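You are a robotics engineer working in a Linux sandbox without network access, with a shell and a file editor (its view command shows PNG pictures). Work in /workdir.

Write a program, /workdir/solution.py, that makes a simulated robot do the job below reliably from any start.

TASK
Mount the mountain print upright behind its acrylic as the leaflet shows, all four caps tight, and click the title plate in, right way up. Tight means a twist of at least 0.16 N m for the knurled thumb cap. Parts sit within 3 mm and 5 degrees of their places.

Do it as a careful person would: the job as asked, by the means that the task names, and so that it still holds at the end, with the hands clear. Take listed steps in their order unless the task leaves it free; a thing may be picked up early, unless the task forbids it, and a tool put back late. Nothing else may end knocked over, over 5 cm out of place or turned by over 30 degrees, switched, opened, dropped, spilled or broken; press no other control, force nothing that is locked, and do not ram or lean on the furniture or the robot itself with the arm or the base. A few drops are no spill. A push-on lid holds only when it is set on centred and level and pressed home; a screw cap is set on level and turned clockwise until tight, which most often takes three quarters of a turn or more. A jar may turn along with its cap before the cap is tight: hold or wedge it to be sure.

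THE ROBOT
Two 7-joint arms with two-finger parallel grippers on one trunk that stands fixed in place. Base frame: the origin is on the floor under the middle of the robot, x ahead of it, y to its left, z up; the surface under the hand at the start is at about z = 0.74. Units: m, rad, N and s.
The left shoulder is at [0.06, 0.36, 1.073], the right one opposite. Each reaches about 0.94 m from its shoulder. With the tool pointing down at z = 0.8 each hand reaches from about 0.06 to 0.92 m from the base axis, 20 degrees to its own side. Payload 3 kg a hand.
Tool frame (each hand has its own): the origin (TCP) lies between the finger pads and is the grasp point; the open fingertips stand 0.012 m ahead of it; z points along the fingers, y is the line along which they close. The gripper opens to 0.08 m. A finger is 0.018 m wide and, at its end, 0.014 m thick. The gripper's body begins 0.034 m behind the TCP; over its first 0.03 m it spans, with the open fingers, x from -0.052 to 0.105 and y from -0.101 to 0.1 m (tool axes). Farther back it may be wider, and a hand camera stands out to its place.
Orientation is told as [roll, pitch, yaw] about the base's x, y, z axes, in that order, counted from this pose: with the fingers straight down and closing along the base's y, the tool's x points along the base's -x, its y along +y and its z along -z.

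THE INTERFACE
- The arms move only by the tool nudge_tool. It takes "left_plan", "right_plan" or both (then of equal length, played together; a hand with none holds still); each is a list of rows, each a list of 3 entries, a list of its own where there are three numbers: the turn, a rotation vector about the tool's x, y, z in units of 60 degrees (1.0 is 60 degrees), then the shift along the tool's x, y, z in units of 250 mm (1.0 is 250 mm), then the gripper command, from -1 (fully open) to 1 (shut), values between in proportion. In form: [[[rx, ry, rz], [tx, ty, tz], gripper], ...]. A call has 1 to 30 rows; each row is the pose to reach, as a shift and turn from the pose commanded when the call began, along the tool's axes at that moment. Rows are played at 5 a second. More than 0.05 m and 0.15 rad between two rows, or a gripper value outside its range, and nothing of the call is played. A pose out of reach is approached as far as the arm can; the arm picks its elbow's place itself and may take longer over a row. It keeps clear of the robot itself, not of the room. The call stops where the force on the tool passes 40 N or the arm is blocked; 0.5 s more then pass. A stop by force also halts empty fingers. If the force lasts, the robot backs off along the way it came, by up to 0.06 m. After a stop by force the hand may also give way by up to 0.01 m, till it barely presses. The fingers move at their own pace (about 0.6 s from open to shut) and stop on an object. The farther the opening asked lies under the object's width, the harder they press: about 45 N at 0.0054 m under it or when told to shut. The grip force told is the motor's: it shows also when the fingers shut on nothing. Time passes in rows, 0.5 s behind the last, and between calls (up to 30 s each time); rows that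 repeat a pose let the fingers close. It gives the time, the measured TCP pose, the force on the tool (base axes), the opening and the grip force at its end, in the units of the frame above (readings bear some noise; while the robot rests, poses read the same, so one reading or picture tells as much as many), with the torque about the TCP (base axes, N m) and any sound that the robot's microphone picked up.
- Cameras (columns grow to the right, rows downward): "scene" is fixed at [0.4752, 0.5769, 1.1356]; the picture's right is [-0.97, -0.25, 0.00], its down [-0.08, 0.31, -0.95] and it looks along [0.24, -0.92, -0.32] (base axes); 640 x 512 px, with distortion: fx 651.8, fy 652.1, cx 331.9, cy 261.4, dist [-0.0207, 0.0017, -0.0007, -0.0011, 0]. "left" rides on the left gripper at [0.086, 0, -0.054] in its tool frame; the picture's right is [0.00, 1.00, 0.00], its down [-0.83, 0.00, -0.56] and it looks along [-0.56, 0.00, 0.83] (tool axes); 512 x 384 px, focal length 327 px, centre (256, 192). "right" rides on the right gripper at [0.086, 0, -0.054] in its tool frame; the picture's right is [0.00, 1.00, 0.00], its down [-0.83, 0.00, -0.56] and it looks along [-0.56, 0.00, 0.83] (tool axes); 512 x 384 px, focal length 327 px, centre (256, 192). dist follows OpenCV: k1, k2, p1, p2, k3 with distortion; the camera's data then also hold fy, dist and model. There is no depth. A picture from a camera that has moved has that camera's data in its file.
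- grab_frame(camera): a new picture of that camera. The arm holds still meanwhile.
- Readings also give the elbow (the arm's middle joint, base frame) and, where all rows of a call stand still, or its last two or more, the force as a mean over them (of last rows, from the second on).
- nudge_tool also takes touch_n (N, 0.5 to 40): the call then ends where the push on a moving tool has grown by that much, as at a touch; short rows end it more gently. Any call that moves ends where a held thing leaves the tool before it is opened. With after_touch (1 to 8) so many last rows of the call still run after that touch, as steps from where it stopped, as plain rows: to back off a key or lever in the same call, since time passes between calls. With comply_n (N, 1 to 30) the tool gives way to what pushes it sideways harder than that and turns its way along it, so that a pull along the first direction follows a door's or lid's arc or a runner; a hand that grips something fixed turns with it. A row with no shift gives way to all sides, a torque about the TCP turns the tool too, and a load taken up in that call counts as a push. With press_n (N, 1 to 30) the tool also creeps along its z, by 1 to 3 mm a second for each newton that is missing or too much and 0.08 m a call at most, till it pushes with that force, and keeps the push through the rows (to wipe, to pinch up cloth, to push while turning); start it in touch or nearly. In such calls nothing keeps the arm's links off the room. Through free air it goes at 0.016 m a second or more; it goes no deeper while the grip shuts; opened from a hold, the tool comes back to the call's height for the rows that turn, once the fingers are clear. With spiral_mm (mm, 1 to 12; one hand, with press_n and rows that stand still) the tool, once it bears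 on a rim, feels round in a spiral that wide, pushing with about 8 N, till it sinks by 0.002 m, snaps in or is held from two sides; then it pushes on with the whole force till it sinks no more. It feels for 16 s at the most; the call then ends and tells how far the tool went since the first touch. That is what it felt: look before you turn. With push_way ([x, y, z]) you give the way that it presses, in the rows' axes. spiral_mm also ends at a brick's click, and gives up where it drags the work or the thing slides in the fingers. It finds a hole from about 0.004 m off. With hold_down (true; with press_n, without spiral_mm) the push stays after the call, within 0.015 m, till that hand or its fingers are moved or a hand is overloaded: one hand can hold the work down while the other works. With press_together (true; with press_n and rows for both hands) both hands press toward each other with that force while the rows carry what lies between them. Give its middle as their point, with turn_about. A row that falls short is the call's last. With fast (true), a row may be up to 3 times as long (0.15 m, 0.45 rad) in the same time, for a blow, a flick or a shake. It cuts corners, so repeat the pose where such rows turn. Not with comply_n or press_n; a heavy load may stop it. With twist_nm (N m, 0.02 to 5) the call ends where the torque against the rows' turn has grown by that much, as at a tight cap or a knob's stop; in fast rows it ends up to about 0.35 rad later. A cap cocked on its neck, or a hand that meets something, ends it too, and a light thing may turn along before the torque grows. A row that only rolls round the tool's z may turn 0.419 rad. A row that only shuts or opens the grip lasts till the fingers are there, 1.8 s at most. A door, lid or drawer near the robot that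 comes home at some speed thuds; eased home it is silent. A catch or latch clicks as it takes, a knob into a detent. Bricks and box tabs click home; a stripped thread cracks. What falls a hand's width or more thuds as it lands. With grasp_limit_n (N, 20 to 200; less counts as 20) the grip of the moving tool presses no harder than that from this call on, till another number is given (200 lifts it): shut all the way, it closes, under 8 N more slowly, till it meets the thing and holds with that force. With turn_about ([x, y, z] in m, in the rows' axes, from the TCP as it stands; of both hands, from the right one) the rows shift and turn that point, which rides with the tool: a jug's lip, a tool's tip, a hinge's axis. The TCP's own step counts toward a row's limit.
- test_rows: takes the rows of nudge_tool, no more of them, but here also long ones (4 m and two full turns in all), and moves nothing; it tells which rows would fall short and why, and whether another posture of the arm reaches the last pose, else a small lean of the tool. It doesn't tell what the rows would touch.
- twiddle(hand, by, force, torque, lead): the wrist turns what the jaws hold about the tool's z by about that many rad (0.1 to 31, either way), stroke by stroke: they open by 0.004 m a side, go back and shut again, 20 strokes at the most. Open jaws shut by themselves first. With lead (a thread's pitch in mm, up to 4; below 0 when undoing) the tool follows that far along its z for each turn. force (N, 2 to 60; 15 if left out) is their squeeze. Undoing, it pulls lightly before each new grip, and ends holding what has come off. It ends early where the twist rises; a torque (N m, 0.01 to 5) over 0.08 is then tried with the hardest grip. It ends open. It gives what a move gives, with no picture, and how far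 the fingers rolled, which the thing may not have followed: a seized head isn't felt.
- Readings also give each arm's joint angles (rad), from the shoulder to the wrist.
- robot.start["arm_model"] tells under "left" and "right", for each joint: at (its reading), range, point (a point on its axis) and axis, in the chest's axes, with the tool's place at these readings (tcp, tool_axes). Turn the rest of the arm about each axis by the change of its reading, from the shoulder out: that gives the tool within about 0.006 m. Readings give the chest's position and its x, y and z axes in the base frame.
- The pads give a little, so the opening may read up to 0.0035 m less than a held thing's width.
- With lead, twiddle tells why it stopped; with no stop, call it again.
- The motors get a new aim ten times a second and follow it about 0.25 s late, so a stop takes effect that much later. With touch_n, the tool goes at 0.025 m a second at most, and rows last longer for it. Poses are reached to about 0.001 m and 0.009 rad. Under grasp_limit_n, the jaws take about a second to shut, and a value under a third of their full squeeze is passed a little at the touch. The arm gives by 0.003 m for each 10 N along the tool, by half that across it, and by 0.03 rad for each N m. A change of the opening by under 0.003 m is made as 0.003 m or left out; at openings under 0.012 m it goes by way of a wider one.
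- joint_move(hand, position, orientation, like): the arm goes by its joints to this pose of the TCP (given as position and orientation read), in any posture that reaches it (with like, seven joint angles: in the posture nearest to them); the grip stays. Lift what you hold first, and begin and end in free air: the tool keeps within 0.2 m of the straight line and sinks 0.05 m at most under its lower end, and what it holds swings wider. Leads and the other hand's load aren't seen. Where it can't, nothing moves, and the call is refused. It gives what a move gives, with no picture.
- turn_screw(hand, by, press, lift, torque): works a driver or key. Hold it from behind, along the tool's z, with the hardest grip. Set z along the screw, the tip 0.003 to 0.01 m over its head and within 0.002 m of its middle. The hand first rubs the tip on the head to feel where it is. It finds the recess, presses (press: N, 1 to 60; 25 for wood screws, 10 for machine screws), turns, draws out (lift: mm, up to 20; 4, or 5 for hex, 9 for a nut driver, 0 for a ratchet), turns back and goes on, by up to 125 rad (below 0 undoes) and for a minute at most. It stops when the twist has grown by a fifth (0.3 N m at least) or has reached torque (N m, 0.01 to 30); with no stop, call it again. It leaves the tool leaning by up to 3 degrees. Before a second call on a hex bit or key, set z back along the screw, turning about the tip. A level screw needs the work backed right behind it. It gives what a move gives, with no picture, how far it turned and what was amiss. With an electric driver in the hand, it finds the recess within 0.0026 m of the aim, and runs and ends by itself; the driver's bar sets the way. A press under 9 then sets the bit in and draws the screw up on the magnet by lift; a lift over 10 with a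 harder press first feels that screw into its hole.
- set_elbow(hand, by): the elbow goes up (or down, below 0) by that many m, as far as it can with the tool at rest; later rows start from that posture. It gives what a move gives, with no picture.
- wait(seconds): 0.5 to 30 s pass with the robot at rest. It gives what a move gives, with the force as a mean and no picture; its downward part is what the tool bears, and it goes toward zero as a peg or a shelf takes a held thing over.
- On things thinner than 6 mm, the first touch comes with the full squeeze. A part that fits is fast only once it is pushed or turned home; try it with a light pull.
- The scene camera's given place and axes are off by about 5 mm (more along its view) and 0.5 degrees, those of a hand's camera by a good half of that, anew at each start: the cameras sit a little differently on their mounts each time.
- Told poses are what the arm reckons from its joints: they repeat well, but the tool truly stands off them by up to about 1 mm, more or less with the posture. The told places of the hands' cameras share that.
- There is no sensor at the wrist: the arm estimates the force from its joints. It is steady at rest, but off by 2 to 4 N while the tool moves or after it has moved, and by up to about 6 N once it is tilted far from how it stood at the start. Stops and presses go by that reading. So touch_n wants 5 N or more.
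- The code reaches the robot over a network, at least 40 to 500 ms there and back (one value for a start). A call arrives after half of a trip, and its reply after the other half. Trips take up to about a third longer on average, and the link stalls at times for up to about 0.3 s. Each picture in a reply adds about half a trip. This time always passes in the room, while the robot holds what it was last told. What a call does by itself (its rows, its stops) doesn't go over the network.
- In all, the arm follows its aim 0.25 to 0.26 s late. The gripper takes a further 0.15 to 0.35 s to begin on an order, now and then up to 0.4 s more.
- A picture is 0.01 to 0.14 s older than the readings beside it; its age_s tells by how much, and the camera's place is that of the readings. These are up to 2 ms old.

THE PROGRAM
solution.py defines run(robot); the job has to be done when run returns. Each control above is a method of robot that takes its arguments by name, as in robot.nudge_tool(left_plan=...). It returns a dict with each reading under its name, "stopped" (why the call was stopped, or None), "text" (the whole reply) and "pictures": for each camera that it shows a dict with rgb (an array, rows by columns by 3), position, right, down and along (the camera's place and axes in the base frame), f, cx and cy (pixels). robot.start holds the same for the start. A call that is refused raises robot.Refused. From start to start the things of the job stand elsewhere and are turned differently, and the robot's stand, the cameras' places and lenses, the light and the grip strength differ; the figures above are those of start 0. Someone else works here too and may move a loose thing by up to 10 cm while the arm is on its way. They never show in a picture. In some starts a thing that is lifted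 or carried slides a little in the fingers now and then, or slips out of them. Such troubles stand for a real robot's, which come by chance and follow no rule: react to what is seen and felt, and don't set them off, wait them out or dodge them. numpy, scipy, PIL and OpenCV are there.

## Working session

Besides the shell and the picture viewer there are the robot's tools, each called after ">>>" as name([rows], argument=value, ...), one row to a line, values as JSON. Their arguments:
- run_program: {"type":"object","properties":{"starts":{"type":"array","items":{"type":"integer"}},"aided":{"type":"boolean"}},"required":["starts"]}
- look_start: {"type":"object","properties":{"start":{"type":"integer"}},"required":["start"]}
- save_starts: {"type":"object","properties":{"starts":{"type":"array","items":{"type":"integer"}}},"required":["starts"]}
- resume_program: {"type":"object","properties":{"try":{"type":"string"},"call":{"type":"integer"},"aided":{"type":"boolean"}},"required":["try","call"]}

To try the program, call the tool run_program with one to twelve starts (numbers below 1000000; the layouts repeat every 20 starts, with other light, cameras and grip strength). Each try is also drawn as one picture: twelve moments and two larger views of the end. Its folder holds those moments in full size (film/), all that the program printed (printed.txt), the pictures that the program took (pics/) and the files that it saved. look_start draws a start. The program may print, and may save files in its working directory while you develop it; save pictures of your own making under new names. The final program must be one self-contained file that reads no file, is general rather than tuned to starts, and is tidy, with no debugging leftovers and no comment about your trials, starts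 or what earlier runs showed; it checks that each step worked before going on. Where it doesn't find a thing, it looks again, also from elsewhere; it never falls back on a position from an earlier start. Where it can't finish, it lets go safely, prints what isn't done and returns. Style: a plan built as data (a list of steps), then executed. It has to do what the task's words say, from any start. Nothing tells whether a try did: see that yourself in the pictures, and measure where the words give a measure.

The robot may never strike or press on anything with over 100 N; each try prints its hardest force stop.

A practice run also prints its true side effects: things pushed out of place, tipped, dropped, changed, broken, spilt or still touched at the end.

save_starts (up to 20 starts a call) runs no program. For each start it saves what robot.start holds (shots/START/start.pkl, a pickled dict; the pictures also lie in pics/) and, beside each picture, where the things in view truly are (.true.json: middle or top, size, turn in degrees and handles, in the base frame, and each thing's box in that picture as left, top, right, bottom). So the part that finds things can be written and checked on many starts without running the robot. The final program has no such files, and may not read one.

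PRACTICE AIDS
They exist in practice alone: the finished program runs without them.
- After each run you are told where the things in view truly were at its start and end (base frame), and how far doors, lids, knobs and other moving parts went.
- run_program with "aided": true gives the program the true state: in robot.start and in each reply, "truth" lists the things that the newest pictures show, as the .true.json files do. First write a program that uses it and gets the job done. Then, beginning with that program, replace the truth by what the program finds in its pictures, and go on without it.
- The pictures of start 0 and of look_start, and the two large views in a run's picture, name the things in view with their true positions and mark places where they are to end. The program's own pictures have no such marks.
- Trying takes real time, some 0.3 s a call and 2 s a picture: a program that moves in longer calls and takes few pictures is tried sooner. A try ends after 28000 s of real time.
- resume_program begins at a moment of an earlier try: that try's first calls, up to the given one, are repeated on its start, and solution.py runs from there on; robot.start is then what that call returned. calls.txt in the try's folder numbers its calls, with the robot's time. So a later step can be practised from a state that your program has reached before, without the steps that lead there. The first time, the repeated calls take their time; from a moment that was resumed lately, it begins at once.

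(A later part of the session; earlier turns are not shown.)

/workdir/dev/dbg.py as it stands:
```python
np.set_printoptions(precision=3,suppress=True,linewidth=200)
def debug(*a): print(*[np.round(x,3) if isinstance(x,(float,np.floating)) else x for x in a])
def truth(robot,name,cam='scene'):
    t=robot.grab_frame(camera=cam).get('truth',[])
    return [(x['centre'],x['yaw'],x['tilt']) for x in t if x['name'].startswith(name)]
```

```bash
cd /workdir; ls; cat mk.sh p.sh; wc -l src/*.py; cat src/a_geometry.py src/b_camera.py src/c_arm.py
```

```text
dev
mk.sh
p.sh
pics
runs
shots
solution.py
src
start0
tmp
#!/bin/bash
cat /workdir/src/*.py /workdir/dev/dbg.py /workdir/dev/$1.py > /workdir/solution.py
#!/bin/bash
# print the printed.txt of a run
for d in /workdir/runs/$(printf %03d $1)_start${2:-*}; do echo "== $(basename $d)"; cut -c1-${W:-170} $d/printed.txt | grep -E "${G:-.}"; done
  115 src/a_geometry.py
  229 src/b_camera.py
  151 src/c_arm.py
   65 src/d_shapes.py
  112 src/e_search.py
  127 src/f_bench.py
  145 src/g_finders.py
  150 src/h_hands.py
  209 src/i_barrels.py
 1303 total
"""Assemble the stand-off frame: barrels, print, acrylic, caps, title plate."""
import math

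import cv2
import numpy as np
from scipy.spatial.transform import Rotation

# ---------------------------------------------------------------------------
# Sizes of the kit (m). The panel's frame has its origin in the middle of the
# top face, x toward the top of the picture and y to the picture's left.
# ---------------------------------------------------------------------------
PANEL_HALF = (0.110, 0.115)
PANEL_THICK = 0.018
STUDS = ((0.080, 0.080), (0.080, -0.080), (-0.040, 0.080), (-0.040, -0.080))
STUD_RADIUS, STUD_HEIGHT = 0.003, 0.034
TITLE_HOLES = ((-0.085, 0.025), (-0.085, -0.025))
TITLE_HOLE_RADIUS = 0.0025
MAT, TABLE = -PANEL_THICK, -PANEL_THICK - 0.009
BOARD_MIDDLE, BOARD_HALF = (-0.020, 0.0), (0.165, 0.430)
SHEET_HALF, SHEET_THICK = (0.075, 0.095), 0.003
SHEET_HOLE_RADIUS = 0.0038
SHEET_SEAT = (0.020, 0.0)
RESTS, REST_HALF, REST_TOP = (0.030, 0.290), 0.040, MAT + 0.025
BARREL_RADIUS, BARREL_HEIGHT, BORE_RADIUS = 0.009, 0.020, 0.0033
CAP_RADIUS, CAP_HEIGHT = 0.0125, 0.013
TITLE_HALF, TITLE_THICK, TITLE_PINS = (0.011, 0.036), 0.008, 0.008
LABEL_HALF = (0.0085, 0.0335)

UP = np.array([0.0, 0.0, 1.0])
FINGERS_DOWN = np.diag([-1.0, 1.0, -1.0])
FINGER_TIP = 0.012
FULL_OPENING = 0.080
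rad = math.radians


class Trouble(Exception):
    """A step cannot be finished."""


def unit(vector):
    vector = np.asarray(vector, float)
    return vector / np.linalg.norm(vector)


def turn(vector):
    """Rotation matrix of a rotation vector."""
    return cv2.Rodrigues(np.asarray(vector, float))[0]


def turn_vector(matrix):
    return Rotation.from_matrix(matrix).as_rotvec()


def about_x(degrees):
    return turn([rad(degrees), 0, 0])


def about_y(degrees):
    return turn([0, rad(degrees), 0])


def about_z(degrees):
    return turn([0, 0, rad(degrees)])


def pose(position=(0, 0, 0), axes=np.eye(3)):
    """4 x 4 transform from a position and a rotation matrix."""
    frame = np.eye(4)
    frame[:3, :3], frame[:3, 3] = axes, position
    return frame


def inverse(frame):
    return pose(-frame[:3, :3].T @ frame[:3, 3], frame[:3, :3].T)


def apply(frame, points):
    return np.asarray(points, float) @ frame[:3, :3].T + frame[:3, 3]


def shifted(frame, shift):
    return pose(frame[:3, 3] + shift, frame[:3, :3])


def varied(frame, change):
    """The frame moved by change[:3] and turned by change[3:], both along its own axes."""
    return frame @ pose(change[:3], turn(change[3:]))


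def distance(one, other):
    return float(np.linalg.norm(one[:3, 3] - other[:3, 3]))


def angle_between(one, other):
    """Degrees between two directions."""
    return math.degrees(math.acos(np.clip(unit(one) @ unit(other), -1, 1)))


def heading(frame):
    """Degrees by which the frame's x axis is turned about the vertical."""
    return math.degrees(math.atan2(frame[1, 0], frame[0, 0]))


def wrapped(degrees):
    return (degrees + 180) % 360 - 180


def swing(start, end):
    """The smallest rotation that takes one direction to another."""
    axis = np.cross(start, end)
    if np.linalg.norm(axis) < 1e-9:
        return np.eye(3)
    return turn(unit(axis) * rad(angle_between(start, end)))


# ---------------------------------------------------------------------------
# Pictures, and fitting the outlines of known shapes to them
# ---------------------------------------------------------------------------
CAMERA_IN_TOOL = pose([0.086, 0, -0.054],
                      np.array([[0, 1, 0], [-0.8269, 0, -0.5624], [-0.5624, 0, 0.8269]]).T)
LIGHT = (0.33, 0.34, 0.33)
WOOD = (1.0, -1.0, 0.0)
NOT_WOOD = (-0.7, 0.0, 0.7)
GOLD = (0.5, 0.5, -0.3)
ANY_COLOUR = (0.0, 0.0, 0.0)


class Mount:
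    """How a hand camera truly sits, relative to where it is said to sit."""

    def __init__(self):
        self.error = np.eye(4)


class View:
    """One picture of a hand camera."""

    def __init__(self, picture, mount, opening):
        axes = np.array([picture["right"], picture["down"], picture["along"]], float).T
        self.told = pose(picture["position"], Rotation.from_matrix(axes).as_matrix())
        self.mount = mount
        self.focal = picture["f"]
        self.centre = np.array([picture["cx"], picture["cy"]]) - 0.5
        self.rgb = np.asarray(picture["rgb"], np.float32)[:, :, :3]
        self.smooth = cv2.GaussianBlur(self.rgb, (0, 0), 0.7)
        self.free = self._free_of_fingers(opening)

    @property
    def camera(self):
        return self.told @ self.mount.error

    @property
    def tool(self):
        return self.told @ inverse(CAMERA_IN_TOOL)

    def _free_of_fingers(self, opening):
        free = np.zeros(self.rgb.shape[:2], np.uint8)
        free[2:-2, 2:-2] = 1
        to_camera = inverse(CAMERA_IN_TOOL @ self.mount.error)
        sections = ((0.0125, 0, 0.0145), (-0.007, 0, 0.0185), (-0.034, -0.001, 0.028))
        for side in (-1, 1):
            for pair in (sections[:2], sections[1:]):
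                corners = [(x, side * (opening / 2 + y), z) for z, *ys in pair for y in ys for x in (-0.0095, 0.0095)]
                hull = cv2.convexHull(np.rint(self.pixels(apply(to_camera, corners))).astype(np.int32))
                cv2.fillConvexPoly(free, hull, 0)
                cv2.polylines(free, [hull], True, 0, 7)
        return free

    def pixels(self, in_camera):
        depth = np.maximum(in_camera[..., 2:], 1e-3)
        return in_camera[..., :2] / depth * self.focal + self.centre

    def project(self, points):
        return self.pixels(apply(inverse(self.camera), points))

    def on_plane(self, pixel, point, normal=UP):
        """Where the ray through a pixel meets a plane."""
        ray = self.camera[:3, :3] @ np.append((np.asarray(pixel) - self.centre) / self.focal, 1.0)
        eye = self.camera[:3, 3]
        return eye + ray * ((point - eye) @ normal) / (ray @ normal)

    def sample(self, pixels, image=None, method=cv2.INTER_LINEAR):
        """Values of the picture at an array of pixel places with two leading axes."""
        places = np.clip(pixels, -1e4, 1e4).astype(np.float32)
        return cv2.remap(self.smooth if image is None else image, places[..., 0], places[..., 1], method)

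    def shows(self, pixels):
        """Which pixel places are in the picture and not behind a finger."""
        column, row = np.rint(np.clip(pixels, -1, 1e4)).astype(int).reshape(-1, 2).T
        height, width = self.free.shape
        seen = self.free[np.clip(row, 0, height - 1), np.clip(column, 0, width - 1)] > 0
        return seen.reshape(pixels.shape[:-1])

    def flatten(self, frame, xs, ys, image=None):
        """The picture laid onto a grid in the frame's x-y plane, and which cells it shows."""
        grid = np.stack(np.broadcast_arrays(xs[:, None], ys[None, :], 0.0), -1)
        pixels = self.project(apply(frame, grid))
        return self.sample(pixels, image), self.shows(pixels)


def edge_points(points, outward, colour, along):
    """Rows of an outline: point, outward direction, edge direction, colour mix that is higher inside."""
    points = np.asarray(points, float)
    return np.hstack([points] + [np.broadcast_to(np.asarray(v, float), points.shape) for v in (outward, along, colour)])


def segment(start, end, outward, colour, count):
    start, end = np.asarray(start, float), np.asarray(end, float)
    return edge_points(np.linspace(start, end, count), outward, colour, unit(end - start))


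def ring(middle, radius, colour, count):
    """A level circle."""
    angles = np.linspace(0, 2 * math.pi, count, endpoint=False)
    outward = np.c_[np.cos(angles), np.sin(angles), np.zeros(count)]
    return edge_points(np.asarray(middle) + radius * outward, outward, colour, np.cross(UP, outward))


def rectangle(half, height, colour, spacing, trim=0.0):
    """The four sides of a level rectangle, without the last `trim` at the corners."""
    sides = []
    for axis in (0, 1):
        for sign in (-1, 1):
            outward, along = np.eye(3)[axis] * sign, np.eye(3)[1 - axis]
            middle, reach = outward * half[axis] + UP * height, half[1 - axis] - trim
            count = int(2 * reach / spacing) + 2
            sides.append(segment(middle - along * reach, middle + along * reach, outward, colour, count))
    return np.vstack(sides)


def flanks(middle, radius, low, high, eye, colour, count):
    """The two straight silhouette lines of an upright cylinder."""
    toward = np.append(eye[:2] - middle, 0.0)
    across = np.cross(UP, unit(toward))
    lean = min(radius / np.linalg.norm(toward), 0.99)
    lines = []
    for sign in (-1, 1):
        outward = sign * across * math.sqrt(1 - lean ** 2) + unit(toward) * lean
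        foot = np.append(middle, 0.0) + outward * radius
        lines.append(segment(foot + UP * low, foot + UP * high, outward, colour, count))
    return np.vstack(lines)


def facing(outline, eye):
    """How squarely the wall under each outline point faces the eye (below 0: turned away)."""
    sight = eye - outline[:, :3]
    return np.sum(sight * outline[:, 3:6], axis=1) / np.linalg.norm(sight, axis=1)


def behind(points, eye, frame, half):
    """Which points are hidden from the eye by a flat rectangle in the frame's x-y plane."""
    points, eye = apply(inverse(frame), points), apply(inverse(frame), eye)
    crosses = points[:, 2] * eye[2] < 0
    share = points[:, 2:] / np.where(crosses, points[:, 2] - eye[2], 1.0)[:, None]
    return crosses & np.all(np.abs(points + (eye - points) * share)[:, :2] < half, axis=1)


def edge_normals(view, to_camera, outline):
    """Pixel places of outline points, and the outward normals there."""
    pixels = view.pixels(apply(to_camera, outline[:, :3]))
    along = view.pixels(apply(to_camera, outline[:, :3] + 1e-4 * outline[:, 6:9])) - pixels
    outward = view.pixels(apply(to_camera, outline[:, :3] + 1e-4 * outline[:, 3:6])) - pixels
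    normals = np.c_[-along[:, 1], along[:, 0]] / (np.linalg.norm(along, axis=1, keepdims=True) + 1e-12)
    return pixels, normals * np.where(np.sum(normals * outward, axis=1) < 0, -1, 1)[:, None]


def edge_steps(view, pixels, normals, colours, offsets):
    """Strength of the expected colour step at several offsets along each normal."""
    places = pixels[:, None] + normals[:, None] * offsets[None, :, None]
    half_step = 0.5 * normals[:, None]
    step = view.sample(places - half_step, method=cv2.INTER_CUBIC) - view.sample(places + half_step, method=cv2.INTER_CUBIC)
    signed = np.einsum("nkc,nc->nk", step, colours)
    unsigned = np.linalg.norm(step, axis=2) / math.sqrt(3)
    return np.where(np.any(colours != 0, axis=1)[:, None], signed, unsigned) * view.shows(places)


class Match:
    """Edges found in one view near an outline that is laid into it."""

    def __init__(self, view, to_camera, outline, reach, least=2.0):
        self.view = view
        pixels, normals = edge_normals(view, to_camera, outline)
        seen = view.shows(pixels) & (apply(to_camera, outline[:, :3])[:, 2] > 0.02)
        self.expected = int(seen.sum())
        self.points, self.normals, self.found = np.zeros((0, 3)), np.zeros((0, 2)), np.zeros((0, 2))
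        self.weights = np.zeros(0)
        if not self.expected:
            return
        outline, pixels, normals = outline[seen], pixels[seen], normals[seen]
        offsets = np.arange(-reach - 0.5, reach + 0.51, 0.5)
        steps = edge_steps(view, pixels, normals, outline[:, 9:], offsets)
        before, here, after = steps[:, :-2], steps[:, 1:-1], steps[:, 2:]
        peaks = np.where((here >= before) & (here > after) & (here > least), here, 0.0)
        best = np.argmax(np.sqrt(peaks) * np.exp(-0.5 * (offsets[1:-1] / reach) ** 2), axis=1)
        pick = np.arange(len(best)), best
        bend = np.minimum(before[pick] - 2 * here[pick] + after[pick], -1e-6)
        offset = offsets[1:-1][best] + 0.25 * (before[pick] - after[pick]) / bend
        good = peaks[pick] > 0
        self.points, self.normals = outline[good, :3], normals[good]
        self.found = (pixels + normals * offset[:, None])[good]
        self.weights = np.minimum(1.0, peaks[pick][good] / (4 * least))

    def misses(self, to_camera):
        """Pixels by which the outline is off the found edges."""
        return np.sum((self.view.pixels(apply(to_camera, self.points)) - self.found) * self.normals, axis=1)


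def solve(views, placed, spread, outline_of, reaches, least=2.0):
    """Adjust parameters, each with a prior spread, until an outline lies on the edges of all views.

    placed(parameters, index) gives the shape's frame in that view's camera frame.
    Returns the parameters and, per view, the share of the outline that lies on an edge.
    """
    spread = np.asarray(spread, float)
    values, free = np.zeros(len(spread)), np.flatnonzero(spread)

    def misses(trial):
        return np.concatenate([match.misses(placed(trial, i)) for i, match in enumerate(matches)])

    for reach in reaches:
        frames = [placed(values, i) for i in range(len(views))]
        matches = [Match(view, frame, outline_of(inverse(frame)[:3, 3]), reach, least) for view, frame in zip(views, frames)]
        trust = np.concatenate([match.weights for match in matches])
        error = misses(values)
        slope = np.array([(misses(values + 1e-6 * np.eye(len(values))[k]) - error) / 1e-6 for k in free]).T
        slope = slope.reshape(len(error), len(free))
        change = np.zeros(len(free))
        for scale in (reach, reach / 2, reach / 4, reach / 5, reach / 5):
            weight = trust / (1 + ((error + slope @ change) / scale) ** 2) ** 2 / 0.5 ** 2
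            normal = slope.T @ (slope * weight[:, None]) + np.diag(spread[free] ** -2.0)
            change = -np.linalg.solve(normal, slope.T @ (weight * error) + values[free] / spread[free] ** 2)
        values[free] += change
    shares = [np.sum(match.weights * (np.abs(match.misses(placed(values, i))) < 0.8)) / max(match.expected, 8)
              for i, match in enumerate(matches)]
    return values, shares


def fit(views, frame, spread, outline_of, reaches=(6, 3, 2, 2), least=2.0):
    """Refine a shape's frame; spread tells how far it may shift and turn along its own axes."""
    to_cameras = [inverse(view.camera) for view in views]
    change, shares = solve(views, lambda values, i: to_cameras[i] @ varied(frame, values), spread, outline_of, reaches, least)
    return varied(frame, change), float(np.mean(shares))


# ---------------------------------------------------------------------------
# The arms
# ---------------------------------------------------------------------------
SHOULDER = np.array([0.06, 0.36, 1.073])
WRIST_BACK, WRIST_ASIDE, WRIST_REACH = 0.207, 0.088, 0.719
WRIST_MIDDLE, WRIST_ROOM = 45, 150
SHUT = 0.0


def hand_axes(yaw, lean=0.0):
    """Fingers down, turned by yaw, then leant about the closing line (above 0: the camera rises)."""
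    return about_z(yaw) @ about_y(lean) @ FINGERS_DOWN


def camera_pose(eye, target):
    """The tool pose that puts the hand camera at eye, looking at target with a level horizon."""
    along = unit(np.asarray(target) - eye)
    right = unit(np.cross(UP, along))
    return pose(eye, np.c_[right, np.cross(along, right), along]) @ inverse(CAMERA_IN_TOOL)


def looking_at(target, axes, span):
    """The tool pose with these axes whose camera has the target in mid-picture, span away."""
    return pose(target - axes @ apply(CAMERA_IN_TOOL, [0, 0, span]), axes)


class Arm:
    """One arm with its gripper and hand camera."""

    def __init__(self, robot, side):
        self.robot, self.side = robot, side
        self.mirror = 1 if side == "right" else -1
        self.shoulder = SHOULDER * [1, -self.mirror, 1]
        self.mount = Mount()
        self.read(robot.start)
        self.asked = min(self.opening, FULL_OPENING)

    def read(self, reply):
        def reading(name):
            return np.array(reply[f"{self.side}_{name}"], float)

        axes = Rotation.from_euler("xyz", reading("orientation")).as_matrix() @ FINGERS_DOWN
        self.tool = self.aim = pose(reading("position"), axes)
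        self.opening = float(reading("gripper_width"))
        self.force, self.moment = reading("force"), reading("moment")
        self.text = reply["text"]
        return reply["stopped"]

    def bearing(self, point):
        """Degrees at which a point lies, seen from the shoulder."""
        x, y = (point - self.shoulder)[:2]
        return math.degrees(math.atan2(y, x))

    def stretch(self, tool):
        """How far the wrist has to be from the shoulder for this pose."""
        flange = tool[:3, 3] - WRIST_BACK * tool[:3, 2] - self.shoulder
        along = flange @ tool[:3, 2]
        return math.hypot(np.linalg.norm(flange - along * tool[:3, 2]) - WRIST_ASIDE, along)

    def winding(self, tool):
        """The hand's lean as a rotation vector, and its yaw counted from the middle of the wrist's range."""
        lean = swing(-UP, tool[:3, 2])
        yaw = heading(lean.T @ tool[:3, :3] @ FINGERS_DOWN)
        return turn_vector(lean), wrapped(yaw - self.bearing(tool[:3, 3]) - self.mirror * WRIST_MIDDLE)

    def within_range(self, tool):
        return self.stretch(tool) < WRIST_REACH and abs(self.winding(tool)[1]) < WRIST_ROOM

    def line(self, start, end, step=0.03, twist=0.11):
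        """Poses along a straight line; the hand turns the way round that the wrist has room for."""
        ends = []
        for tool in (start, end):
            lean, wound = self.winding(tool)
            ends.append(np.r_[tool[:3, 3], lean, rad(wound + self.bearing(tool[:3, 3]) + self.mirror * WRIST_MIDDLE)])
        change = ends[1] - ends[0]
        if np.linalg.norm(turn_vector(start[:3, :3].T @ end[:3, :3])) < 0.3:
            change[6] = rad(wrapped(math.degrees(change[6])))
        count = max(1, math.ceil(np.linalg.norm(change[:3]) / step), math.ceil(np.linalg.norm(change[3:]) / twist))
        states = [ends[0] + change * k / count for k in range(1, count + 1)]
        return [pose(s[:3], turn(s[3:6]) @ turn(UP * s[6]) @ FINGERS_DOWN) for s in states]

    def route(self, waypoints, step=0.03, twist=0.11):
        """Poses from where the tool stands through all waypoints."""
        return [tool for start, end in zip([self.tool] + waypoints, waypoints) for tool in self.line(start, end, step, twist)]

    def _plan(self, poses):
        back = inverse(self.aim)
        grip = float(np.clip(1 - 2 * self.asked / FULL_OPENING, -1, 1))
        rows = [[(turn_vector((back @ tool)[:3, :3]) / rad(60)).tolist(), ((back @ tool)[:3, 3] / 0.25).tolist(), grip]
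                for tool in poses]
        return {f"{self.side}_plan": rows}

    def can_pass(self, waypoints):
        """Whether the robot says that it reaches every pose on the route."""
        poses = self.route(waypoints, 0.1, 0.5)
        keep = np.unique(np.linspace(0, len(poses) - 1, 30).round().astype(int))
        try:
            reply = self.robot.test_rows(**self._plan([poses[k] for k in keep]))
        except self.robot.Refused:
            return False
        return "fall short" not in reply["text"]

    def play(self, poses, opening=None, **options):
        """Run through poses, counted from the last aim. Returns why the arm stopped, or None."""
        if opening is not None:
            self.asked = opening
        for first in range(0, len(poses), 30):
            part = poses[first:first + 30]
            stopped = self.read(self.robot.nudge_tool(**self._plan(part), **options))
            if stopped:
                return stopped
            if "press_n" not in options and "comply_n" not in options:
                self.aim = part[-1]
        return None

    def move(self, *waypoints, opening=None, step=0.03, twist=0.11, **options):
        """Go from where the tool is measured to stand. Returns why the arm stopped, or None."""
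        self.aim = self.tool
        poses = self.route(list(waypoints), step, twist)
        return self.play(poses + poses[-1:], opening, **options)

    def go(self, *waypoints, opening=None, step=0.03, twist=0.11):
        """Move through free air; after a stop, go on slowly toward the last waypoints."""
        waypoints = list(waypoints)
        for _ in range(3):
            start = self.tool
            stopped = self.move(*waypoints, opening=opening, step=step, twist=twist)
            if not stopped:
                return
            detours = [distance(a, self.tool) + distance(self.tool, b) - distance(a, b)
                       for a, b in zip([start] + waypoints, waypoints)]
            waypoints, step, twist = waypoints[int(np.argmin(detours)):], step / 2, twist / 2
        raise Trouble(f"the {self.side} arm was stopped: {stopped}")

    def settle(self, target, tolerance=0.0003):
        """Take out the small error that a move leaves."""
        for _ in range(3):
            error = inverse(self.tool) @ target
            if np.linalg.norm(error[:3, 3]) < tolerance and np.linalg.norm(turn_vector(error[:3, :3])) < 10 * tolerance:
                return
            self.move(target)

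    def grip(self, opening, **options):
        """Move only the fingers."""
        self.play([self.aim] * 3, opening, **options)

    def look(self):
        picture = self.robot.grab_frame(camera=self.side)["pictures"][self.side]
        return View(picture, self.mount, self.opening)
```

```bash
cd /workdir; cat src/d_shapes.py src/e_search.py src/f_bench.py
```

```text
# ---------------------------------------------------------------------------
# Outlines of the parts, each in its own frame and as seen from an eye
# ---------------------------------------------------------------------------
DARK = tuple(-share for share in LIGHT)


def panel_outline(eye):
    top = rectangle(PANEL_HALF, 0, WOOD, 0.006, trim=0.03)
    parts = [top[facing(top, eye) < -0.03]]
    parts += [ring((*hole, 0), TITLE_HOLE_RADIUS, DARK, 12) for hole in TITLE_HOLES]
    parts += [flanks(np.array(stud), 0.95 * STUD_RADIUS, 0.005, 0.029, eye, NOT_WOOD, 6) for stud in STUDS]
    return np.vstack(parts)


def tube_outline(eye, radius, length, bore, with_wall):
    """A cylinder about the z axis: the end that faces the eye, its bore, and the wall's silhouette."""
    end = UP * math.copysign(length / 2, eye[2])
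    face_on = (abs(eye[2]) - length / 2) / np.linalg.norm(eye)
    rim = ring(end, radius, ANY_COLOUR if with_wall else LIGHT, 24)
    parts = [rim if face_on > 0.15 else rim[facing(rim, eye) > 0]]
    if bore and face_on > 0.35:
        parts.append(ring(end, bore, DARK, 14))
    if with_wall and face_on < 0.95:
        far_rim = ring(-end, radius, ANY_COLOUR, 24)
        parts.append(far_rim[facing(far_rim, eye) > 0.1])
        parts.append(flanks(np.zeros(2), radius, -0.4 * length, 0.4 * length, eye, ANY_COLOUR, 6))
    return np.vstack(parts)


def barrel_top_outline(eye):
    return tube_outline(eye, BARREL_RADIUS, BARREL_HEIGHT, BORE_RADIUS, False)


def barrel_outline(eye):
    return tube_outline(eye, BARREL_RADIUS, BARREL_HEIGHT, BORE_RADIUS, True)


def cap_top_outline(eye):
    return tube_outline(eye, CAP_RADIUS, CAP_HEIGHT, 0, False)


def cap_outline(eye):
    return tube_outline(eye, CAP_RADIUS, CAP_HEIGHT, 0, True)


def sheet_outline(eye):
    """The edges of a sheet that stand against the background, and its holes."""
    top = rectangle(SHEET_HALF, 0, ANY_COLOUR, 0.008, trim=0.006)
    top[facing(top, eye) > 0, 2] = -SHEET_THICK
    holes = [ring((x - SHEET_SEAT[0], y, -SHEET_THICK / 2), 0.9 * SHEET_HOLE_RADIUS, ANY_COLOUR, 8) for x, y in STUDS]
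    return np.vstack([top] + holes)


def seated_barrel_outline(eye):
    return ring(UP * BARREL_HEIGHT / 2, BARREL_RADIUS, NOT_WOOD, 32)


def stud_outline(eye):
    """A bare stud against the panel; the frame lies at its foot."""
    foot = ring(np.zeros(3), STUD_RADIUS, NOT_WOOD, 24)
    tip = ring(UP * (STUD_HEIGHT - 0.0004), STUD_RADIUS - 0.0004, NOT_WOOD, 24)
    sides = flanks(np.zeros(2), STUD_RADIUS, 0.003, STUD_HEIGHT - 0.003, eye, NOT_WOOD, 10)
    return np.vstack([foot[facing(foot, eye) > 0.2], tip[facing(tip, eye) < -0.2], sides])


# ---------------------------------------------------------------------------
# Searching a picture for small parts
# ---------------------------------------------------------------------------
DIRECTIONS, TILE, BORDER = 16, 32, 96


def edge_maps(view):
    """How clearly an edge crosses each pixel, per direction: as a fall in brightness, and as any change."""
    soft = cv2.GaussianBlur(view.rgb, (0, 0), 1.0)
    dx, dy = cv2.Sobel(soft, cv2.CV_32F, 1, 0) / 8, cv2.Sobel(soft, cv2.CV_32F, 0, 1) / 8
    total = np.sqrt(np.mean(dx ** 2 + dy ** 2, axis=2)) + 1e-3
    maps = np.zeros((2, DIRECTIONS) + total.shape, np.float32)
    for k in range(DIRECTIONS):
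        angle = 2 * math.pi * k / DIRECTIONS
        slope = dx * math.cos(angle) + dy * math.sin(angle)
        for signed, strength in enumerate((np.sqrt(np.mean(slope ** 2, axis=2)), -slope.mean(axis=2))):
            clear = np.clip((strength - 0.8) / 2.4, 0, 1) * np.clip((strength / total - 0.75) / 0.2, 0, 1)
            maps[signed, k] = cv2.GaussianBlur(clear * view.free, (0, 0), 0.7)
    return np.pad(maps, ((0, 0), (0, 0), (BORDER, BORDER), (BORDER, BORDER)))


def template(view, frame, outline_of):
    """An outline's points, their pixel places, and which of the edge maps each of them belongs in."""
    to_camera = inverse(view.camera) @ frame
    outline = outline_of(inverse(to_camera)[:3, 3])
    pixels, normals = edge_normals(view, to_camera, outline)
    brightness = outline[:, 9:].sum(axis=1)
    angles = np.arctan2(normals[:, 1], normals[:, 0]) + math.pi * (brightness < 0)
    bins = np.rint(angles / (2 * math.pi) * DIRECTIONS).astype(int) % DIRECTIONS
    return apply(frame, outline[:, :3]), pixels, (np.abs(brightness) > 0.5).astype(int), bins


def search(view, maps, place_of, outline_of, least):
    """Slide an upright part's outline over the picture. Gives (score, pixel of its middle) of good places.

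    place_of(pixel) tells where the part's middle would be if it showed there, or None.
    """
    scores = np.zeros(view.free.shape, np.float32)
    for row in range(0, scores.shape[0] - TILE + 1, TILE):
        for column in range(0, scores.shape[1] - TILE + 1, TILE):
            middle = np.array([column, row]) + TILE // 2
            point = place_of(middle)
            if point is None or not 0.07 < apply(inverse(view.camera), point)[2] < 0.42:
                continue
            _, pixels, kinds, bins = template(view, pose(point), outline_of)
            corners = np.clip(np.rint(pixels - middle), -BORDER, BORDER).astype(int) + [column + BORDER, row + BORDER]
            windows = [maps[kind, k, y:y + TILE, x:x + TILE] for kind, k, (x, y) in zip(kinds, bins, corners)]
            scores[row:row + TILE, column:column + TILE] = np.mean(windows, axis=0)
    rows, columns = np.nonzero((scores > least) & (scores == cv2.dilate(scores, np.ones((21, 21), np.uint8))))
    return [(float(scores[r, c]), np.array([c, r], float)) for r, c in zip(rows, columns)]


def sweep(views, frame, outline_of, reach, step, yaws):
    """The best of a grid of shifts and turns of a flat shape in its own plane, and its score."""
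    steps = np.arange(-reach, reach + step / 2, step)
    shifts = np.stack(np.meshgrid(steps, steps, [0.0]), -1).reshape(-1, 3) @ frame[:3, :3].T
    turned = [frame @ pose(axes=about_z(yaw)) for yaw in yaws]
    scores = np.zeros((len(turned), len(shifts)))
    for view in views:
        maps = edge_maps(view)
        for row, candidate in zip(scores, turned):
            points, _, kinds, bins = template(view, candidate, outline_of)
            pixels = np.rint(view.project(points[None] + shifts[:, None])) + BORDER
            x, y = np.clip(pixels, 0, np.array(maps.shape[:1:-1]) - 1).astype(int).transpose(2, 0, 1)
            row += maps[kinds, bins, y, x].mean(axis=1) / len(views)
    yaw, shift = np.unravel_index(scores.argmax(), scores.shape)
    return shifted(turned[yaw], shifts[shift]), float(scores.max())


def glints(view, level):
    """Bright colourless streaks as long as a lying barrel. Gives (pixel, direction) of each."""
    cell = 0.001
    steps = np.arange(-0.25, 0.25, cell)
    middle = pose(view.on_plane(view.centre, level))
    flat, shown = view.flatten(middle, steps, steps)
    plain = 1.5 * flat.min(axis=2) - 0.5 * flat.max(axis=2)
    raised = cv2.morphologyEx(plain, cv2.MORPH_TOPHAT, cv2.getStructuringElement(cv2.MORPH_ELLIPSE, (29, 29)))
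    raised *= cv2.erode(shown.astype(np.uint8), np.ones((3, 3), np.uint8))
    strong = (raised > 22) & (raised > 0.4 * cv2.dilate(raised, np.ones((15, 15), np.uint8)))
    count, labels, stats, _ = cv2.connectedComponentsWithStats(cv2.dilate(strong.astype(np.uint8), np.ones((3, 3), np.uint8)))
    slopes = np.stack(np.gradient(plain), -1)
    found = []
    for label in np.flatnonzero((stats[:, cv2.CC_STAT_AREA] > 60) & (stats[:, cv2.CC_STAT_AREA] < 600)):
        cells = np.argwhere((labels == label) & strong)
        inner = np.linalg.norm(cells - cells.mean(axis=0), axis=1) < 7
        inside, colour = slopes[tuple(cells[inner].T)], flat[tuple(cells.T)].sum(axis=0)
        if len(inside) < 12 or colour.min() < 0.75 * colour.max():
            continue
        spread, directions = np.linalg.eigh(inside.T @ inside)
        along, across = (cells @ directions).T * cell
        length = np.percentile(along, 98) - np.percentile(along, 2)
        if spread[0] < 0.25 * spread[1] and 0.015 < length < 0.025 and np.ptp(across) < 0.02:
            centre = directions @ [(along.max() + along.min()) / 2, across.mean()] + steps[0]
            found.append((view.project(apply(middle, np.append(centre, 0))), np.append(directions[:, 0], 0)))
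    return found


def blobs(view, level, is_wanted, cell, span):
    """Patches of a colour on a level plane. Gives (frame with x along the short side, sizes, filled share)."""
    steps = np.arange(-span, span, cell)
    middle = pose(view.on_plane(view.centre, level))
    flat, shown = view.flatten(middle, steps, steps)
    hue, saturation, value = cv2.cvtColor(flat / 255, cv2.COLOR_RGB2HSV).transpose(2, 0, 1)
    mask = cv2.morphologyEx((is_wanted(hue, saturation, value) & shown).astype(np.uint8), cv2.MORPH_OPEN, np.ones((3, 3), np.uint8))
    found = []
    for contour in cv2.findContours(mask, cv2.RETR_EXTERNAL, cv2.CHAIN_APPROX_NONE)[0]:
        centre, sizes, yaw = cv2.minAreaRect(np.ascontiguousarray(contour[:, 0, ::-1]))
        frame = middle @ pose(np.append(np.array(centre) * cell + steps[0], 0), about_z(yaw + 90 * (sizes[0] > sizes[1])))
        found.append((frame, np.sort(sizes) * cell, cv2.contourArea(contour) / max(sizes[0] * sizes[1], 1)))
    return found


# ---------------------------------------------------------------------------
# What is known about the bench, and how much room a hand has on it
# ---------------------------------------------------------------------------
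class Block:
    """An obstacle with a rounded outline that reaches down from the top face in which its frame lies."""

    def __init__(self, frame, half=(0.0, 0.0), radius=0.0):
        self.back, self.half, self.radius = inverse(frame), np.array(half), radius

    def beside(self, points):
        """Distance from the outline, seen from above (below 0: inside)."""
        over = np.abs(apply(self.back, points)[..., :2]) - self.half
        return np.linalg.norm(np.maximum(over, 0), axis=-1) + np.minimum(over.max(axis=-1), 0) - self.radius

    def gaps(self, points):
        beside, above = self.beside(points), points @ self.back[2, :3] + self.back[2, 3]
        return np.where((beside > 0) & (above > 0), np.hypot(beside, above), np.maximum(beside, above))


class Part:
    """A part of the kit. Barrels and caps have their frame in the middle, flat parts in the top face."""

    SIZES = {"barrel": (BARREL_RADIUS, BARREL_HEIGHT), "cap": (CAP_RADIUS, CAP_HEIGHT)}

    def __init__(self, kind, frame):
        self.kind, self.frame = kind, frame

    @property
    def point(self):
        return self.frame[:3, 3]

    @property
    def upright(self):
        return self.frame[2, 2] > 0.7

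    def block(self):
        if self.kind not in self.SIZES:
            return Block(self.frame, TITLE_HALF if self.kind == "title" else SHEET_HALF)
        radius, length = self.SIZES[self.kind]
        if self.upright:
            return Block(pose(self.point + UP * length / 2), radius=radius)
        axis = self.frame[:3, 2]
        return Block(pose(self.point + UP * radius, np.c_[axis, np.cross(UP, axis), UP]), (length / 2, radius))


def box_points(xs, ys, zs, spacing):
    """Points on the faces of a box."""
    axes = [np.linspace(low, high, math.ceil(abs(high - low) / spacing) + 1) for low, high in (xs, ys, zs)]
    grid = np.stack(np.meshgrid(*axes, indexing="ij"), -1)
    face = np.ones(grid.shape[:3], bool)
    face[1:-1, 1:-1, 1:-1] = False
    return grid[face]


def hand_points(opening):
    """Points on the hand in the tool's frame, each with the extra room that it wants."""
    fingers = [box_points((-0.009, 0.009), (side * opening / 2, side * (opening / 2 + thick)), zs, 0.005)
               for side in (-1, 1) for thick, zs in ((0.015, (0.004, 0.012)), (0.019, (-0.010, 0.0)), (0.027, (-0.034, -0.014)))]
    body = [box_points((-0.020, 0.020), (-0.101, 0.101), (-0.046, -0.034), 0.008),
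            box_points((-0.032, 0.032), (-0.101, 0.101), (-0.100, -0.056), 0.012),
            box_points((-0.052, -0.032), (-0.030, 0.030), (-0.090, -0.045), 0.010),
            box_points((0.072, 0.112), (-0.018, 0.018), (-0.086, -0.045), 0.008),
            box_points((-0.055, 0.055), (-0.055, 0.055), (-0.260, -0.130), 0.030)]
    fingers, body = np.vstack(fingers), np.vstack(body)
    return np.vstack([fingers, body]), np.r_[np.zeros(len(fingers)), np.full(len(body), 0.003)]


class Bench:
    """The work board with its panel, and the parts that have been seen on it."""

    def __init__(self, panel, wood_hue):
        self.panel, self.wood_hue = panel, wood_hue
        self.loose, self.mounted = [], []

    def frame(self, x, y, z=0.0):
        return self.panel @ pose((x, y, z))

    def point(self, x, y, z=0.0):
        return apply(self.panel, (x, y, z))

    def floors(self):
        """The surfaces that things can stand on, from the top one down."""
        return [Block(self.panel, PANEL_HALF), Block(self.frame(*BOARD_MIDDLE, MAT), BOARD_HALF),
                Block(self.frame(0, 0, TABLE), (2.0, 2.0))]

    def jig(self):
        """Studs, corner brackets, title holder, pegs, sheet rests, and a keep-out slope toward the leaflet."""
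        signs = (-1, 1)
        blocks = [Block(self.frame(*stud, STUD_HEIGHT), radius=STUD_RADIUS) for stud in STUDS]
        blocks += [Block(self.frame(0.108 * i, 0.1085 * j, MAT + 0.011), (0.016, 0.016)) for i in signs for j in signs]
        blocks += [Block(self.frame(-0.155, 0, MAT + 0.010), TITLE_HALF)]
        blocks += [Block(self.frame(-0.130, y, MAT + 0.008), radius=0.0025) for y in (0.20, 0.26, 0.32, 0.38)]
        blocks += [Block(self.frame(RESTS[0], RESTS[1] * i + 0.04 * j, REST_TOP), (REST_HALF, 0.005)) for i in signs for j in signs]
        blocks += [Block(self.frame(0.465 + 0.02 * k, 0, TABLE + 0.035 * (k + 1)), (0.3, 0.6)) for k in range(8)]
        return blocks

    def obstacles(self, but=None):
        return self.jig() + [part.block() for part in self.loose + self.mounted if part is not but]

    def floor_under(self, point):
        return next(-floor.back[2, 3] for floor in self.floors() if floor.beside(point) < 0.001 or floor.half[0] > 1)

    def clearance(self, tool, opening, but=None):
        """The least gap between the hand at this pose and everything else."""
        points, extra = hand_points(opening)
        points = apply(tool, points)
        low = points[:, 2] < self.panel[2, 3] + STUD_HEIGHT + 0.02
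        low |= apply(inverse(self.panel), points)[:, 0] > BOARD_MIDDLE[0] + BOARD_HALF[0]
        if not low.any():
            return 0.02
        points, extra = points[low], extra[low]
        floors = min(np.min(floor.gaps(points) - extra) for floor in self.floors())
        return min([floors + 0.002] + [np.min(block.gaps(points) - extra) for block in self.obstacles(but)])

    def hidden(self, point, eye, but=None, margin=0.0):
        """Whether something stands between the eye and a point."""
        ray = point + np.linspace(0, 0.09, 31)[:, None] * unit(eye - point)
        return any(block.gaps(ray).min() < margin for block in self.obstacles(but) + self.floors()[:1])

    def near(self, point, reach):
        return [part for part in self.loose if np.linalg.norm((part.point - point)[:2]) < reach]

    def nearest(self, kind, point, reach=np.inf):
        parts = [part for part in self.near(point, reach) if part.kind == kind]
        return min(parts, key=lambda part: np.linalg.norm(part.point - point), default=None)
```

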